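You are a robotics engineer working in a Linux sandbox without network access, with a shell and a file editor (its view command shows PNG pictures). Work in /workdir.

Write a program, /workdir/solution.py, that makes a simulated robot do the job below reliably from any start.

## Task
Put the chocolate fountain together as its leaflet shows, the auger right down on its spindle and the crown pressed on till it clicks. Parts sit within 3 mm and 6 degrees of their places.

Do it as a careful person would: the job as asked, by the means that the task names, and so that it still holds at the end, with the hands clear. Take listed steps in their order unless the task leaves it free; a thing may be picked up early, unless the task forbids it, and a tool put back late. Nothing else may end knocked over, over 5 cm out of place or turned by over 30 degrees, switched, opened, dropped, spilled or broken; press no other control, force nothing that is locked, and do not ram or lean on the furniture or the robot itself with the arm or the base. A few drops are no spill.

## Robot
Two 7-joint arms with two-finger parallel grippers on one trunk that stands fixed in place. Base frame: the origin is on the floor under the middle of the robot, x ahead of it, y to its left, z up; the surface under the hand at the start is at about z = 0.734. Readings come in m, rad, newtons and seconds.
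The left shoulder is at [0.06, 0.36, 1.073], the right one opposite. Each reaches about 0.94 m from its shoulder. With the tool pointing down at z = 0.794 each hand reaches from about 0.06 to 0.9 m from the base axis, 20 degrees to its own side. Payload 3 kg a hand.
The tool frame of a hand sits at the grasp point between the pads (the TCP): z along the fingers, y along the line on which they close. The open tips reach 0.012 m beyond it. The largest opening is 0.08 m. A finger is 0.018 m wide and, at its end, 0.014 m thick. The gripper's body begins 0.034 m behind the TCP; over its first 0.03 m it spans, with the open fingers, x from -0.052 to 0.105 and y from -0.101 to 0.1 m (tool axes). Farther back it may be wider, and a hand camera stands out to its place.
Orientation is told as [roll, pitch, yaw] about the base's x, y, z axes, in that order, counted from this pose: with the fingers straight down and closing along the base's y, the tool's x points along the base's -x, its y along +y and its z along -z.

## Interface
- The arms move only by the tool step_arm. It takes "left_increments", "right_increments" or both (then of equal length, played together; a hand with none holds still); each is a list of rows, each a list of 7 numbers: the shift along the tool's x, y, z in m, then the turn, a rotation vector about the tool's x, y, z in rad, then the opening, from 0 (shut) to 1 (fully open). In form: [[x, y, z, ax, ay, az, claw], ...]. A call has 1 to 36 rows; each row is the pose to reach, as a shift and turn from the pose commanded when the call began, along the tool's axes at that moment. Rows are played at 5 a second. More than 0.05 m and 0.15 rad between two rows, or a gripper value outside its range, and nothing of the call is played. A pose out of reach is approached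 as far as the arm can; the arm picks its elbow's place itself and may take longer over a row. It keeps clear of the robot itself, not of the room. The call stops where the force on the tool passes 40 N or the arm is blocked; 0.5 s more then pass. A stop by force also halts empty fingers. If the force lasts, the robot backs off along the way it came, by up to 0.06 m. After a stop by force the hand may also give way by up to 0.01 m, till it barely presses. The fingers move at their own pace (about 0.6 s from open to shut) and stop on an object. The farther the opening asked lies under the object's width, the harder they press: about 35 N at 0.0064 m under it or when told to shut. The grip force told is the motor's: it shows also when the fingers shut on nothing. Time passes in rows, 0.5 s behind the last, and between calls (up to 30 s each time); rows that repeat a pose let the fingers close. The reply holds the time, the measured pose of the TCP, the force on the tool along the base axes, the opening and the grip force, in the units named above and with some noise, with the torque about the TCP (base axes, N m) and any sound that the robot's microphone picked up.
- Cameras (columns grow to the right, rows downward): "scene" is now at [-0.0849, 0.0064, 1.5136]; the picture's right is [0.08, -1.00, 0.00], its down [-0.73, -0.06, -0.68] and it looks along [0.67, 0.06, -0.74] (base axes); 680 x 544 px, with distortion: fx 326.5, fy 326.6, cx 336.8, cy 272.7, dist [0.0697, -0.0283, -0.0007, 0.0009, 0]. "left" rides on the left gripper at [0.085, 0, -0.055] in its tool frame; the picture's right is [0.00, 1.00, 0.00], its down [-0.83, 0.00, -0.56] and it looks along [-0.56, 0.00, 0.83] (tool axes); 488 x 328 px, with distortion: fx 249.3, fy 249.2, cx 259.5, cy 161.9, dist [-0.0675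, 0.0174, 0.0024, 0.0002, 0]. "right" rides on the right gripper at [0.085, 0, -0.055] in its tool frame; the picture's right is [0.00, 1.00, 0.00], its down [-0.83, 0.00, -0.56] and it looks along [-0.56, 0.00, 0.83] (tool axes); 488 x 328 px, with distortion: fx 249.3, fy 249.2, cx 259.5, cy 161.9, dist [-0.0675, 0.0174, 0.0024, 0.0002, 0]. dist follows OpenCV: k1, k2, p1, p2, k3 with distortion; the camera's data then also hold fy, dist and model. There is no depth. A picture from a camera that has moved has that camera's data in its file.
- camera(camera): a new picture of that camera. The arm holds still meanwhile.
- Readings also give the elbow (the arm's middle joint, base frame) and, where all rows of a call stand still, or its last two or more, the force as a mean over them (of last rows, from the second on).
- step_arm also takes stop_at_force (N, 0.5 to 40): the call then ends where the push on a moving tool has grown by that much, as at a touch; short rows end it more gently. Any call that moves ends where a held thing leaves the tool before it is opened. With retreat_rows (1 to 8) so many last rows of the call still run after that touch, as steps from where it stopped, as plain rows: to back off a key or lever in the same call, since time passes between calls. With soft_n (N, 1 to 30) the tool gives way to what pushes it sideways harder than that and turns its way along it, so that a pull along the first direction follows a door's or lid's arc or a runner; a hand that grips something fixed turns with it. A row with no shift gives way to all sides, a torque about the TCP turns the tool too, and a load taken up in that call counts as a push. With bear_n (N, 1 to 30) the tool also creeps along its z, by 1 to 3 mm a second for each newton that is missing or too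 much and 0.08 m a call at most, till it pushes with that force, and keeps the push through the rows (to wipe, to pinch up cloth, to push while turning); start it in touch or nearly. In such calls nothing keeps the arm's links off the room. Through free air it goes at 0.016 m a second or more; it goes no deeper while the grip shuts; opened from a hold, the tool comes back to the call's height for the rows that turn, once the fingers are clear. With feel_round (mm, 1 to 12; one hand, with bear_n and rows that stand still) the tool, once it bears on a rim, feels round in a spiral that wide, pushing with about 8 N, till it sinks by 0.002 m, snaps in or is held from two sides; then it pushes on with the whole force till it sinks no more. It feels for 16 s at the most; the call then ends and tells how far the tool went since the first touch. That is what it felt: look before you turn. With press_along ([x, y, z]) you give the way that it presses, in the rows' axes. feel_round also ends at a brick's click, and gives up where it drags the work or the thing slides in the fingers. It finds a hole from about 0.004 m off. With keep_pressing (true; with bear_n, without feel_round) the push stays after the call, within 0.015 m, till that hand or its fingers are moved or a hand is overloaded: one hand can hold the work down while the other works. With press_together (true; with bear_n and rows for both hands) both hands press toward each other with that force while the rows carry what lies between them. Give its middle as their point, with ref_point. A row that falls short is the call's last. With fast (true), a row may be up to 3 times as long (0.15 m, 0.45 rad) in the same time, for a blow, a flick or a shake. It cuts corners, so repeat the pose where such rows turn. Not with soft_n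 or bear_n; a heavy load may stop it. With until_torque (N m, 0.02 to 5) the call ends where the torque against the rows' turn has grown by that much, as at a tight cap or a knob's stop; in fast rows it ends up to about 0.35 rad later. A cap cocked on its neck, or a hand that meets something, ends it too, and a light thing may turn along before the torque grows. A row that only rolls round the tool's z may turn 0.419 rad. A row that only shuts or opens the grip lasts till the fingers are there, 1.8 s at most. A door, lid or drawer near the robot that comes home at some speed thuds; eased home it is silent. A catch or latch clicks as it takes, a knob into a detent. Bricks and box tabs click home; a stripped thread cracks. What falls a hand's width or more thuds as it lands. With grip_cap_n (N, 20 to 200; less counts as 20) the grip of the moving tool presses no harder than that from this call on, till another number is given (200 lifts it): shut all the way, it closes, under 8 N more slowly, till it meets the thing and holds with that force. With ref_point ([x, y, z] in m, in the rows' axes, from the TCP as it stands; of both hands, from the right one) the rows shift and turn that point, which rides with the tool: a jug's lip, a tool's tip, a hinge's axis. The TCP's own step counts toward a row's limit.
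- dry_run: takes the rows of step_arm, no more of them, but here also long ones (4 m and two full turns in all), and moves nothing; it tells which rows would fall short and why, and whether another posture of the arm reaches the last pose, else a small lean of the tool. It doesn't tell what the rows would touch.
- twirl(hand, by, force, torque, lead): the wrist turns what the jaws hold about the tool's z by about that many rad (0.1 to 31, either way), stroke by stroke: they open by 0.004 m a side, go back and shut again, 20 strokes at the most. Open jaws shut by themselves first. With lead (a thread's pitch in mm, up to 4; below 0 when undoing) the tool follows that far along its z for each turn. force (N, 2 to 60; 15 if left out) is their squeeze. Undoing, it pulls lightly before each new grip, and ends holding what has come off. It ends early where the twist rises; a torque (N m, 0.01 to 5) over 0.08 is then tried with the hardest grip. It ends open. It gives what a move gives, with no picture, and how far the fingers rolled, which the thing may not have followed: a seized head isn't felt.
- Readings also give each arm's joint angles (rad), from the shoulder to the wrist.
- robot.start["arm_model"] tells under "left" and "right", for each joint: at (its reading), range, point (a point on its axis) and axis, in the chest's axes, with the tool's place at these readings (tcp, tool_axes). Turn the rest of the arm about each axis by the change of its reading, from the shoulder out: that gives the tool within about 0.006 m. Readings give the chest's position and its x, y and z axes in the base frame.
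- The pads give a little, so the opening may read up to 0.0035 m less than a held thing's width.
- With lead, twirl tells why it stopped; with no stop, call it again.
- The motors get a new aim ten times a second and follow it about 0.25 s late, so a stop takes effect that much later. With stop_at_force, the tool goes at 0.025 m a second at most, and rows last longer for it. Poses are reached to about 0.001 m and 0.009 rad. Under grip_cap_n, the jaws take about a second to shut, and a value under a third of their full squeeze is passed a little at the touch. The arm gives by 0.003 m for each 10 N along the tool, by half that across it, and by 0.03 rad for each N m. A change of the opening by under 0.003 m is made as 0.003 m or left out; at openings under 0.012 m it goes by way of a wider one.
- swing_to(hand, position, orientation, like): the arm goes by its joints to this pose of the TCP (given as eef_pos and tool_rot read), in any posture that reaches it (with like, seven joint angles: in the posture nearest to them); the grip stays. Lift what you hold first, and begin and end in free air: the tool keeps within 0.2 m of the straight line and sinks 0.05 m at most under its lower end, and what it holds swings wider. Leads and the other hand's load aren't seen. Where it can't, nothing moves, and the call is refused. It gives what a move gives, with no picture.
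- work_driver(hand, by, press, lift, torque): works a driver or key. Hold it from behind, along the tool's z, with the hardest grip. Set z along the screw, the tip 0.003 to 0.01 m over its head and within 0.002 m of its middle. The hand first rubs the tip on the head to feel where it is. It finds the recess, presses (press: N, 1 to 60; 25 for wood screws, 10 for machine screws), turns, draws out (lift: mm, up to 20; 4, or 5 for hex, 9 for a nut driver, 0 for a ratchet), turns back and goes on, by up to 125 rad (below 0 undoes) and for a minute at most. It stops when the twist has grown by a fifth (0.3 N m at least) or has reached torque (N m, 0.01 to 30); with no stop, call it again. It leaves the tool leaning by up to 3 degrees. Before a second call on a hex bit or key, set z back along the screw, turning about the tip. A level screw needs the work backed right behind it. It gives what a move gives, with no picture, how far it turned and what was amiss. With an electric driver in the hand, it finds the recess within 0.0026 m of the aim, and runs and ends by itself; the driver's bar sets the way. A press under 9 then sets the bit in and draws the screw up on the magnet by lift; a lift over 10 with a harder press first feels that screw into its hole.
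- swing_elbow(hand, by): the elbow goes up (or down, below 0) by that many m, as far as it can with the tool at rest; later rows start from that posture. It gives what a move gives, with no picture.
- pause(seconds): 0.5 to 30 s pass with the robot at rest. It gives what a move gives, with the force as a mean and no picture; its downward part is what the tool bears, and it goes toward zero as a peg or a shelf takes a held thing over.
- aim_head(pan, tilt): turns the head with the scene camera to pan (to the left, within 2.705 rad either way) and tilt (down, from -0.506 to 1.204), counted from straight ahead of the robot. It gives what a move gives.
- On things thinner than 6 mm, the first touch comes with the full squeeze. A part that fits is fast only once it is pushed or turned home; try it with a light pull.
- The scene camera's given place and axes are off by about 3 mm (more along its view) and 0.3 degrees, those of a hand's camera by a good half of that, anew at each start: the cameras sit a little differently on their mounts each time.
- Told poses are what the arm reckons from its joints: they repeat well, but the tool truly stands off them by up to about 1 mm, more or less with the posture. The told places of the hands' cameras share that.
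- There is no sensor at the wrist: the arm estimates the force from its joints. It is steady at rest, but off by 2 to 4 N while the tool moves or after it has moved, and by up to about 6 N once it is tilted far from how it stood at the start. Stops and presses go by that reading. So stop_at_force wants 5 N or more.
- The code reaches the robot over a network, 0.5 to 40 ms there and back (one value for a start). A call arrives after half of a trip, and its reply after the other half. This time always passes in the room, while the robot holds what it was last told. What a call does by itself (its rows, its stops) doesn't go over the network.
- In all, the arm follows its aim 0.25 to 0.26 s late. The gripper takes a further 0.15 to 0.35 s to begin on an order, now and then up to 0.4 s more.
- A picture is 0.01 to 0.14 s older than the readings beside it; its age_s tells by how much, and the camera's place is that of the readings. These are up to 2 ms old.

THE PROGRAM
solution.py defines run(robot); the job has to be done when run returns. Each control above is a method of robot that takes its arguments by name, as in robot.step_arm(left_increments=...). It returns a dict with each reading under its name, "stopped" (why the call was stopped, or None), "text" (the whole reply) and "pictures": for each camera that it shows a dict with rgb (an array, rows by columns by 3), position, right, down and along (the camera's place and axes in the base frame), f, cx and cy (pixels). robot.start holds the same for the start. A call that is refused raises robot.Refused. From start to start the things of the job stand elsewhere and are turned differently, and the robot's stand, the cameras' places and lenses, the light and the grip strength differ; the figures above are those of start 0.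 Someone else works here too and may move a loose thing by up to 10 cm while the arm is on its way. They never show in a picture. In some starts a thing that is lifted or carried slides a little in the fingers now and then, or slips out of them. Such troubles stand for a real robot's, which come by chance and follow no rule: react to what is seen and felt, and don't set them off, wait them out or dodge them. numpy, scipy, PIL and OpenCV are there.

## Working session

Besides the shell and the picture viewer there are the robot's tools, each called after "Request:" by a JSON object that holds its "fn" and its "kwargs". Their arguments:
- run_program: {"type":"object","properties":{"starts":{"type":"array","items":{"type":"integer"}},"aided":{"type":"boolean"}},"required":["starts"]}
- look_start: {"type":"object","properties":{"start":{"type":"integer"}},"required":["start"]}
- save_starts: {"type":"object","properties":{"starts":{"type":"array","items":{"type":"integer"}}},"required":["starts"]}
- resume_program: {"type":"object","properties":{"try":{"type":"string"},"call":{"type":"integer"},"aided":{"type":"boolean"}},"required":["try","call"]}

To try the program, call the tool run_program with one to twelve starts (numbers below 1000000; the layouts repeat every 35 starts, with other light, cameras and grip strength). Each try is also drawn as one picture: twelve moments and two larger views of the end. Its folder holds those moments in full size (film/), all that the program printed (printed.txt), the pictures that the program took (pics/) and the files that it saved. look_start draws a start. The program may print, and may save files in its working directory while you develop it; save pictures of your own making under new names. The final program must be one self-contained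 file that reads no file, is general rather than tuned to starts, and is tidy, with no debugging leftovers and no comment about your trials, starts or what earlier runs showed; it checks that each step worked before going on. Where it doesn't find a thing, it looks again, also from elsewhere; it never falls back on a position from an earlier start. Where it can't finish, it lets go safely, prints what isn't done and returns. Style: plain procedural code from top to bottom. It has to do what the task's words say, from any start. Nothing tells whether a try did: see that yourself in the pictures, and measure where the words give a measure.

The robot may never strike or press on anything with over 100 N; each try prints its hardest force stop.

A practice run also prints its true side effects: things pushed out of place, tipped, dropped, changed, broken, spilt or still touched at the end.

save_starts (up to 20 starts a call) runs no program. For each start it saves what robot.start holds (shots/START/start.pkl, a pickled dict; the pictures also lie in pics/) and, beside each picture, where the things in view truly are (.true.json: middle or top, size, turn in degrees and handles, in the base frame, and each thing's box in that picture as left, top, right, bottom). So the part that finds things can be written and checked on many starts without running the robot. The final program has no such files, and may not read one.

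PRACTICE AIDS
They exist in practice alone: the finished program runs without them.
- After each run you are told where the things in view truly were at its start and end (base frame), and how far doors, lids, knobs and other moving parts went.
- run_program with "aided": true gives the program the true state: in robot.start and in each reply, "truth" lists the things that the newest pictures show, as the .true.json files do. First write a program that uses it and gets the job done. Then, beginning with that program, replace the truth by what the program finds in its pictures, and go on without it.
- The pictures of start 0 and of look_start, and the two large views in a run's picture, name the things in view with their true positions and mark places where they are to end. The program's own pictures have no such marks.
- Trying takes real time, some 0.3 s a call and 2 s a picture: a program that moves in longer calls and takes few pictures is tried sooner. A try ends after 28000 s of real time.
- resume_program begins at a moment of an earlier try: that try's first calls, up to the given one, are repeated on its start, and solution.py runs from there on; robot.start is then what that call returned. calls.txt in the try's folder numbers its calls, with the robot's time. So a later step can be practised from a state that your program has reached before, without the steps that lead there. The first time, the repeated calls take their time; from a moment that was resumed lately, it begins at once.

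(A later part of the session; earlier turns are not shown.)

Request:
{"fn": "run_program", "kwargs": {"starts": [106,107,108,109,110,111,112,113,114,115,116,117]}}

```text
start 106: the program ran to its end; ended at 236 s after 146 calls; force stops 0; side effects: none; picture: runs/047_start106/film.png
truly, at the start (base frame, m): fountain base middle [0.663, 0.092, 0.782], turned -109.0 degrees; fountain column middle [0.597, 0.257, 0.803], turned -123.0 degrees; fountain auger middle [0.585, -0.064, 0.826], turned -117.0 degrees; large fountain tier middle [0.799, 0.329, 0.752], turned -174.0 degrees; small fountain tier middle [0.71, -0.101, 0.75], turned -3.0 degrees; fountain crown middle [0.487, -0.131, 0.744], turned 169.0 degrees; auger stand middle [0.585, -0.064, 0.755], turned -117.0 degrees
truly, at the end (base frame, m): fountain base middle [0.663, 0.092, 0.782], turned -109.0 degrees; fountain column middle [0.663, 0.092, 0.869], turned -136.0 degrees; fountain auger middle [0.663, 0.092, 0.884], turned -101.0 degrees; large fountain tier middle [0.662, 0.092, 0.851], turned 141.0 degrees; small fountain tier middle [0.663, 0.092, 0.898], turned -3.0 degrees; fountain crown middle [0.663, 0.092, 0.938], turned -161.0 degrees
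The fountain is put together.

start 107: the program ran to its end; ended at 280 s after 168 calls; force stops 0; side effects: none; picture: runs/047_start107/film.png
truly, at the start (base frame, m): fountain base middle [0.661, 0.083, 0.77], turned 60.0 degrees; fountain column middle [0.744, 0.315, 0.791], turned 98.0 degrees; fountain auger middle [0.46, -0.008, 0.814], turned -115.0 degrees; large fountain tier middle [0.894, 0.186, 0.74], turned -44.0 degrees; small fountain tier middle [0.543, -0.15, 0.738], turned 22.0 degrees; fountain crown middle [0.385, -0.074, 0.732], turned 178.0 degrees; fountain leaflet middle [0.839, -0.172, 0.854], turned -124.0 degrees; auger stand middle [0.46, -0.008, 0.744], turned -115.0 degrees
truly, at the end (base frame, m): fountain base middle [0.661, 0.083, 0.77], turned 60.0 degrees; fountain column middle [0.66, 0.083, 0.857], turned 83.0 degrees; fountain auger middle [0.661, 0.083, 0.872], turned -116.0 degrees; large fountain tier middle [0.66, 0.083, 0.839], turned -119.0 degrees; small fountain tier middle [0.66, 0.083, 0.886], turned -38.0 degrees; fountain crown middle [0.66, 0.083, 0.926], turned -152.0 degrees
The fountain is put together.

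start 108: the program ran to its end; ended at 225 s after 141 calls; force stops 0; side effects: none; picture: runs/047_start108/film.png
truly, at the start (base frame, m): fountain base middle [0.721, 0.205, 0.775], turned -138.0 degrees; fountain column middle [0.903, 0.126, 0.796], turned 17.0 degrees; fountain auger middle [0.561, 0.041, 0.819], turned -145.0 degrees; large fountain tier middle [0.872, 0.33, 0.745], turned 72.0 degrees; small fountain tier middle [0.671, -0.062, 0.743], turned 110.0 degrees; fountain crown middle [0.46, 0.019, 0.737], turned 41.0 degrees; auger stand middle [0.561, 0.041, 0.749], turned -145.0 degrees
truly, at the end (base frame, m): fountain base middle [0.721, 0.205, 0.775], turned -138.0 degrees; fountain column middle [0.722, 0.204, 0.862], turned 17.0 degrees; fountain auger middle [0.721, 0.205, 0.877], turned -130.0 degrees; large fountain tier middle [0.721, 0.204, 0.844], turned 12.0 degrees; small fountain tier middle [0.722, 0.204, 0.891], turned 140.0 degrees; fountain crown middle [0.722, 0.204, 0.931], turned 71.0 degrees
The fountain is put together.

start 109: the program ran to its end; ended at 240 s after 157 calls; force stops 0; side effects: none; picture: runs/047_start109/film.png
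truly, at the start (base frame, m): fountain base middle [0.756, 0.153, 0.771], turned -129.0 degrees; fountain column middle [0.787, 0.386, 0.792], turned 69.0 degrees; fountain auger middle [0.579, 0.176, 0.815], turned -132.0 degrees; large fountain tier middle [0.902, 0.328, 0.741], turned 121.0 degrees; small fountain tier middle [0.655, -0.061, 0.739], turned 115.0 degrees; fountain crown middle [0.509, 0.051, 0.733], turned -68.0 degrees; auger stand middle [0.579, 0.176, 0.745], turned -132.0 degrees
truly, at the end (base frame, m): fountain base middle [0.756, 0.153, 0.771], turned -129.0 degrees; fountain column middle [0.756, 0.154, 0.858], turned 54.0 degrees; fountain auger middle [0.756, 0.153, 0.873], turned -112.0 degrees; large fountain tier middle [0.756, 0.154, 0.84], turned 77.0 degrees; small fountain tier middle [0.756, 0.154, 0.887], turned 130.0 degrees; fountain crown middle [0.756, 0.154, 0.927], turned -53.0 degrees
The fountain is put together.

start 110: the program ran to its end; ended at 242 s after 159 calls; force stops 0; side effects: none; picture: runs/047_start110/film.png
truly, at the start (base frame, m): fountain base middle [0.705, 0.084, 0.77], turned 63.0 degrees; fountain column middle [0.588, 0.203, 0.791], turned -147.0 degrees; fountain auger middle [0.479, 0.126, 0.814], turned -131.0 degrees; large fountain tier middle [0.911, 0.332, 0.74], turned -19.0 degrees; small fountain tier middle [0.622, -0.075, 0.738], turned 67.0 degrees; fountain crown middle [0.496, -0.037, 0.732], turned -178.0 degrees; auger stand middle [0.479, 0.126, 0.743], turned -131.0 degrees
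truly, at the end (base frame, m): fountain base middle [0.705, 0.084, 0.77], turned 63.0 degrees; fountain column middle [0.705, 0.084, 0.857], turned -147.0 degrees; fountain auger middle [0.705, 0.084, 0.872], turned -129.0 degrees; large fountain tier middle [0.705, 0.084, 0.839], turned 40.0 degrees; small fountain tier middle [0.705, 0.084, 0.886], turned 82.0 degrees; fountain crown middle [0.705, 0.084, 0.926], turned -163.0 degrees
The fountain is put together.

start 111: the program ran to its end; ended at 262 s after 170 calls; force stops 0; side effects: none; picture: runs/047_start111/film.png
truly, at the start (base frame, m): fountain base middle [0.72, 0.035, 0.781], turned 147.0 degrees; fountain column middle [0.752, 0.314, 0.802], turned -17.0 degrees; fountain auger middle [0.555, 0.096, 0.825], turned -133.0 degrees; large fountain tier middle [0.9, 0.138, 0.751], turned 133.0 degrees; small fountain tier middle [0.523, -0.053, 0.749], turned 126.0 degrees; fountain crown middle [0.611, -0.104, 0.743], turned -140.0 degrees; auger stand middle [0.555, 0.096, 0.754], turned -133.0 degrees
truly, at the end (base frame, m): fountain base middle [0.72, 0.035, 0.781], turned 147.0 degrees; fountain column middle [0.721, 0.035, 0.868], turned -32.0 degrees; fountain auger middle [0.72, 0.035, 0.883], turned -168.0 degrees; large fountain tier middle [0.721, 0.034, 0.85], turned 118.0 degrees; small fountain tier middle [0.721, 0.035, 0.897], turned 96.0 degrees; fountain crown middle [0.721, 0.035, 0.937], turned -125.0 degrees
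The fountain is put together.

start 112: the program ran to its end; ended at 409 s after 249 calls; force stops 0; side effects: none; picture: runs/047_start112/film.png
truly, at the start (base frame, m): fountain base middle [0.732, 0.112, 0.775], turned -130.0 degrees; fountain column middle [0.582, 0.196, 0.796], turned -114.0 degrees; fountain auger middle [0.527, 0.006, 0.819], turned -158.0 degrees; large fountain tier middle [0.872, 0.325, 0.745], turned 36.0 degrees; small fountain tier middle [0.689, -0.065, 0.743], turned 63.0 degrees; fountain crown middle [0.642, -0.194, 0.737], turned -97.0 degrees; auger stand middle [0.527, 0.006, 0.748], turned -158.0 degrees
truly, at the end (base frame, m): fountain base middle [0.732, 0.112, 0.775], turned -130.0 degrees; fountain column middle [0.732, 0.112, 0.862], turned 4.0 degrees; fountain auger middle [0.732, 0.112, 0.877], turned -143.0 degrees; large fountain tier middle [0.732, 0.111, 0.844], turned -20.0 degrees; small fountain tier middle [0.732, 0.112, 0.891], turned 46.0 degrees; fountain crown middle [0.732, 0.112, 0.931], turned -76.0 degrees
The fountain is put together.

start 113: the program ran to its end; ended at 242 s after 150 calls; force stops 0; side effects: none; picture: runs/047_start113/film.png
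truly, at the start (base frame, m): fountain base middle [0.651, -0.008, 0.785], turned -132.0 degrees; fountain column middle [0.387, 0.053, 0.806], turned -56.0 degrees; fountain auger middle [0.432, -0.039, 0.829], turned -150.0 degrees; large fountain tier middle [0.767, 0.187, 0.755], turned 56.0 degrees; small fountain tier middle [0.516, -0.173, 0.753], turned 3.0 degrees; fountain crown middle [0.382, -0.125, 0.747], turned 163.0 degrees; auger stand middle [0.432, -0.039, 0.758], turned -150.0 degrees; fountain leaflet middle [0.798, -0.176, 0.869], turned -135.0 degrees
truly, at the end (base frame, m): fountain base middle [0.651, -0.008, 0.785], turned -132.0 degrees; fountain column middle [0.651, -0.008, 0.872], turned -73.0 degrees; fountain auger middle [0.651, -0.008, 0.887], turned -134.0 degrees; large fountain tier middle [0.651, -0.008, 0.854], turned 27.0 degrees; small fountain tier middle [0.652, -0.008, 0.901], turned 18.0 degrees; fountain crown middle [0.651, -0.008, 0.941], turned -166.0 degrees
The fountain is put together.

start 114: the program ran to its end; ended at 233 s after 148 calls; force stops 0; side effects: none; picture: runs/047_start114/film.png
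truly, at the start (base frame, m): fountain base middle [0.738, 0.092, 0.781], turned 99.0 degrees; fountain column middle [0.567, 0.291, 0.802], turned 177.0 degrees; fountain auger middle [0.57, -0.001, 0.825], turned -56.0 degrees; large fountain tier middle [0.725, 0.332, 0.751], turned -154.0 degrees; small fountain tier middle [0.794, -0.101, 0.75], turned -67.0 degrees; fountain crown middle [0.684, -0.13, 0.743], turned -109.0 degrees; auger stand middle [0.57, -0.001, 0.755], turned -56.0 degrees
truly, at the end (base frame, m): fountain base middle [0.738, 0.092, 0.781], turned 99.0 degrees; fountain column middle [0.738, 0.093, 0.868], turned 162.0 degrees; fountain auger middle [0.738, 0.092, 0.883], turned -74.0 degrees; large fountain tier middle [0.738, 0.092, 0.851], turned -159.0 degrees; small fountain tier middle [0.738, 0.093, 0.897], turned -72.0 degrees; fountain crown middle [0.738, 0.093, 0.937], turned -94.0 degrees
The fountain is put together.

start 115: the program ran to its end; ended at 245 s after 153 calls; force stops 0; side effects: none; picture: runs/047_start115/film.png
truly, at the start (base frame, m): fountain base middle [0.736, 0.077, 0.783], turned -106.0 degrees; fountain column middle [0.614, 0.269, 0.804], turned 61.0 degrees; fountain auger middle [0.554, 0.071, 0.827], turned -94.0 degrees; large fountain tier middle [0.795, 0.394, 0.753], turned -110.0 degrees; small fountain tier middle [0.778, -0.121, 0.752], turned -176.0 degrees; fountain crown middle [0.542, -0.067, 0.745], turned 103.0 degrees; auger stand middle [0.554, 0.071, 0.757], turned -94.0 degrees
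truly, at the end (base frame, m): fountain base middle [0.736, 0.077, 0.783], turned -106.0 degrees; fountain column middle [0.736, 0.077, 0.87], turned 46.0 degrees; fountain auger middle [0.736, 0.077, 0.885], turned -30.0 degrees; large fountain tier middle [0.736, 0.076, 0.853], turned -139.0 degrees; small fountain tier middle [0.737, 0.077, 0.899], turned -161.0 degrees; fountain crown middle [0.736, 0.077, 0.939], turned 117.0 degrees
The fountain is put together.

start 116: the program ran to its end; ended at 276 s after 177 calls; force stops 0; side effects: none; picture: runs/047_start116/film.png
truly, at the start (base frame, m): fountain base middle [0.509, 0.097, 0.786], turned -104.0 degrees; fountain column middle [0.673, 0.138, 0.807], turned -154.0 degrees; fountain auger middle [0.486, -0.044, 0.83], turned -99.0 degrees; large fountain tier middle [0.657, 0.394, 0.756], turned -85.0 degrees; small fountain tier middle [0.641, -0.105, 0.754], turned -87.0 degrees; fountain crown middle [0.455, -0.127, 0.748], turned 180.0 degrees; auger stand middle [0.486, -0.044, 0.76], turned -99.0 degrees
truly, at the end (base frame, m): fountain base middle [0.509, 0.097, 0.786], turned -104.0 degrees; fountain column middle [0.509, 0.096, 0.873], turned -169.0 degrees; fountain auger middle [0.509, 0.097, 0.888], turned -99.0 degrees; large fountain tier middle [0.509, 0.096, 0.855], turned -100.0 degrees; small fountain tier middle [0.509, 0.096, 0.902], turned -57.0 degrees; fountain crown middle [0.509, 0.096, 0.942], turned -168.0 degrees
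The fountain is put together.

start 117: the program ran to its end; ended at 285 s after 165 calls; force stops 0; side effects: none; picture: runs/047_start117/film.png
truly, at the start (base frame, m): fountain base middle [0.746, 0.112, 0.776], turned -63.0 degrees; fountain column middle [0.586, 0.054, 0.797], turned 45.0 degrees; fountain auger middle [0.675, -0.079, 0.82], turned -88.0 degrees; large fountain tier middle [0.562, 0.231, 0.746], turned 43.0 degrees; small fountain tier middle [0.828, -0.042, 0.744], turned 37.0 degrees; fountain crown middle [0.761, -0.146, 0.738], turned 169.0 degrees; auger stand middle [0.675, -0.079, 0.749], turned -88.0 degrees
truly, at the end (base frame, m): fountain base middle [0.746, 0.112, 0.776], turned -63.0 degrees; fountain column middle [0.747, 0.112, 0.863], turned 60.0 degrees; fountain auger middle [0.746, 0.112, 0.878], turned -73.0 degrees; large fountain tier middle [0.746, 0.112, 0.845], turned 43.0 degrees; small fountain tier middle [0.747, 0.112, 0.892], turned 52.0 degrees; fountain crown middle [0.747, 0.112, 0.932], turned -175.0 degrees
The fountain is put together.
```

```bash
cd /workdir && for s in 106 107 108 109 110 111 112 113 114 115 116 117; do echo "$s: $(grep -ci 'left the tool' runs/047_start$s/calls.txt) $(grep -ci 'thud' runs/047_start$s/calls.txt) $(ls runs/047_start$s/pics/*.png | wc -l)"; done; head -30 runs/047_start112/calls.txt | cut -c1-200
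```

```text
106: 0 0 33
107: 0 0 37
108: 0 0 33
109: 0 0 35
110: 0 0 37
111: 0 0 38
112: 0 0 55
113: 0 0 33
114: 0 0 33
115: 0 0 33
116: 0 0 39
117: 0 0 36
1 2.2 s swing_to
2 3.4 s step_arm
3 5.5 s swing_to
4 5.5 s camera
5 9.6 s swing_to
6 11.7 s swing_to
7 11.7 s camera
8 13.9 s swing_to
9 13.9 s camera
10 15.2 s swing_to
11 15.2 s camera
12 28.6 s swing_to
13 30.5 s step_arm
14 30.5 s camera
15 31.9 s step_arm
16 35.0 s step_arm
17 35.0 s camera
18 36.1 s step_arm
19 36.8 s step_arm
20 37.9 s step_arm
21 40.2 s step_arm
22 41.9 s step_arm
23 43.2 s step_arm
24 44.7 s step_arm
25 45.8 s step_arm
26 47.0 s step_arm
27 48.5 s swing_to
28 48.5 s camera
29 50.8 s swing_to
30 52.8 s swing_to
```

View /workdir/runs/047_start112/film.png

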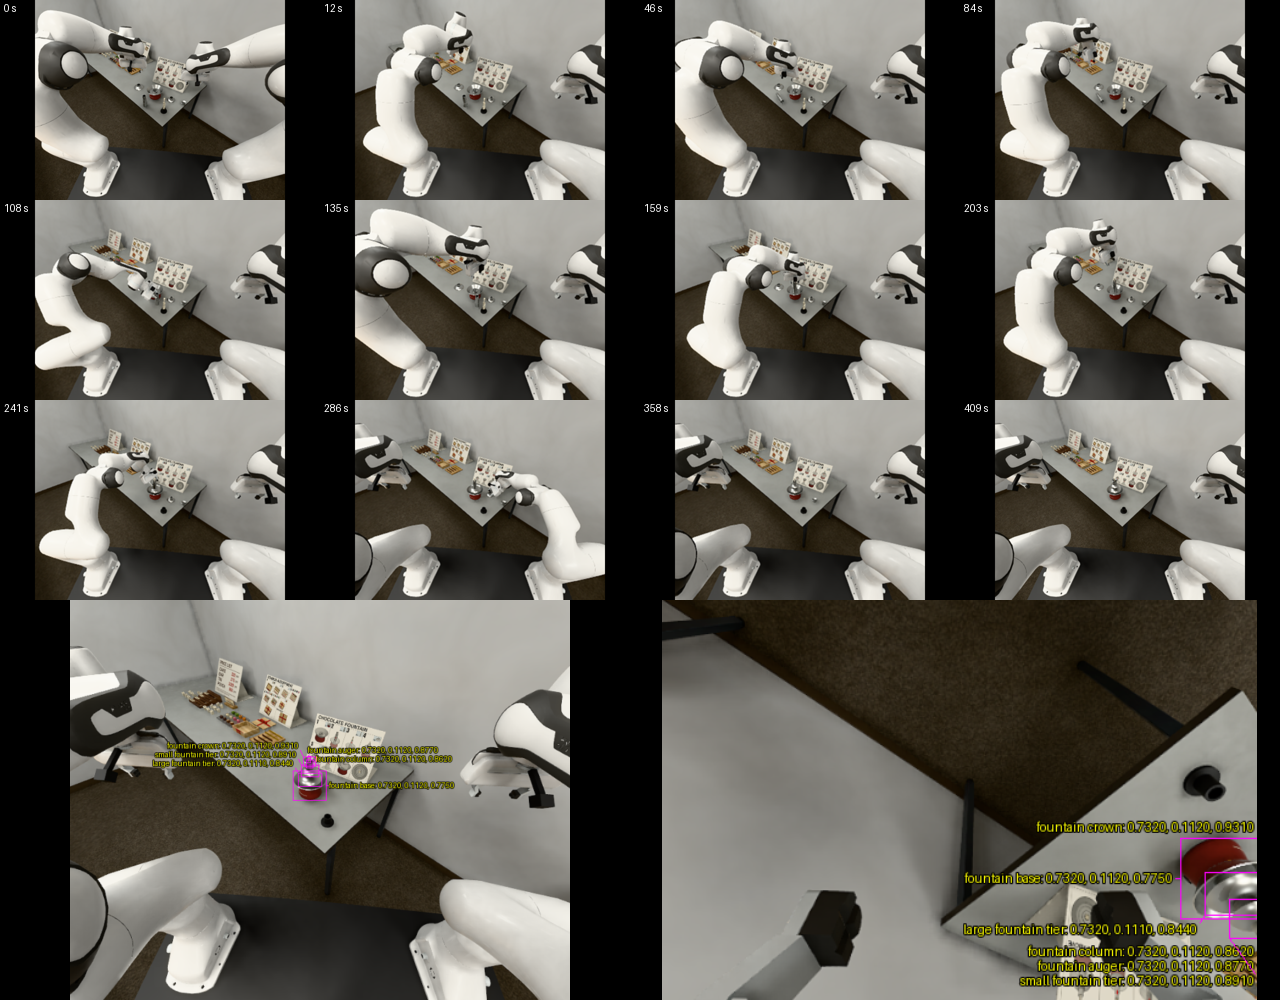

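```bash
cd /workdir && cat dev/mm.py; python3 dev/mm.py runs/047_start112 0 30; cp /tmp/mm.png /tmp/mm112a.png; python3 dev/mm.py runs/047_start112 30 60; cp /tmp/mm.png /tmp/mm112b.png
```

```text
import sys,glob,cv2,numpy as np
d=sys.argv[1]; a=int(sys.argv[2]) if len(sys.argv)>2 else 0; b=int(sys.argv[3]) if len(sys.argv)>3 else 999
fs=sorted(glob.glob(f'runs/{d}/pics/*.png'))[a:b]; W,H=200,134; ims=[]
for k,f in enumerate(fs):
    im=cv2.resize(cv2.imread(f),(W,H),interpolation=cv2.INTER_AREA); cv2.putText(im,f.split('/')[-1][:-4],(2,11),0,.4,(0,255,0),1); ims.append(im)
while len(ims)%8: ims.append(ims[0]*0)
cv2.imwrite('/tmp/mm.png',np.vstack([np.hstack(ims[i:i+8]) for i in range(0,len(ims),8)])); print(len(fs))Traceback (most recent call last):
  File "/workdir/dev/mm.py", line 7, in <module>
    cv2.imwrite('/tmp/mm.png',np.vstack([np.hstack(ims[i:i+8]) for i in range(0,len(ims),8)])); print(len(fs))
                              ~~~~~~~~~^^^^^^^^^^^^^^^^^^^^^^^^^^^^^^^^^^^^^^^^^^^^^^^^^^^^^^
    return _nx.concatenate(arrs, 0, dtype=dtype, casting=casting)
           ~~~~~~~~~~~~~~~^^^^^^^^^^^^^^^^^^^^^^^^^^^^^^^^^^^^^^^
ValueError: need at least one array to concatenate
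Traceback (most recent call last):
  File "/workdir/dev/mm.py", line 7, in <module>
    cv2.imwrite('/tmp/mm.png',np.vstack([np.hstack(ims[i:i+8]) for i in range(0,len(ims),8)])); print(len(fs))
                              ~~~~~~~~~^^^^^^^^^^^^^^^^^^^^^^^^^^^^^^^^^^^^^^^^^^^^^^^^^^^^^^
ValueError: need at least one array to concatenate
```

View /tmp/mm112a.png

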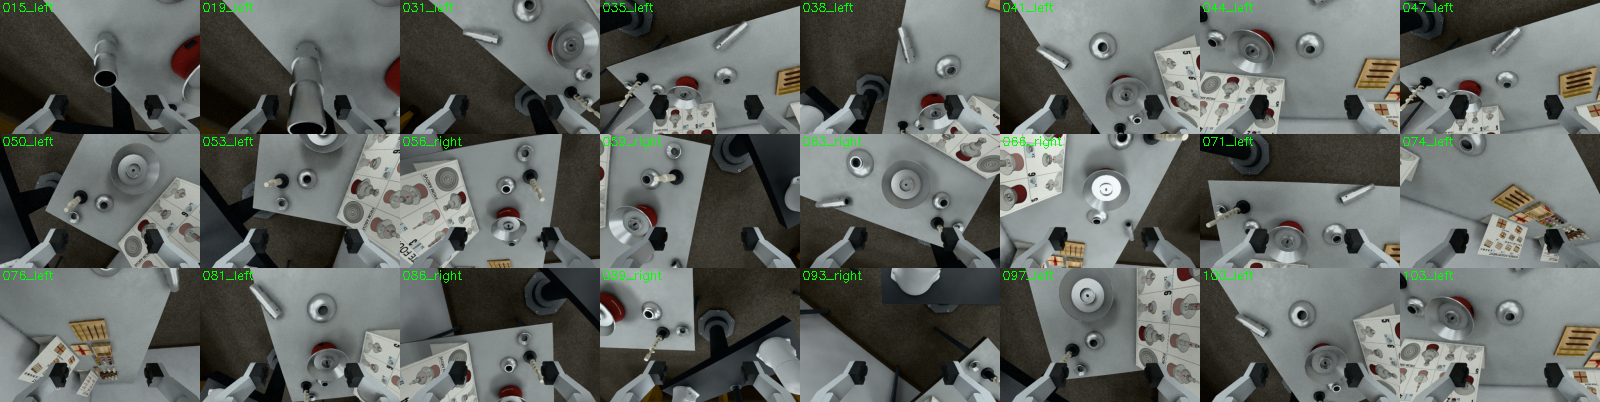

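View /tmp/mm112b.png

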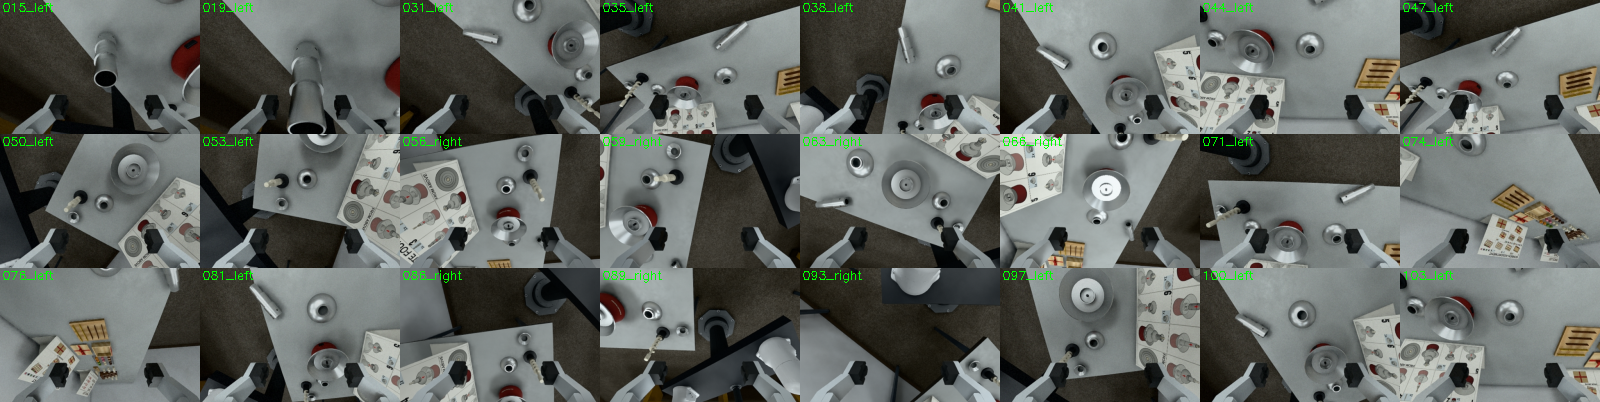

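```bash
cd /workdir && for s in 107 109 110 111 112 116 117; do python3 dev/mm.py 047_start$s && cp /tmp/mm.png /tmp/mm$s.png; done
```

```text
37
35
37
38
55
39
36
```

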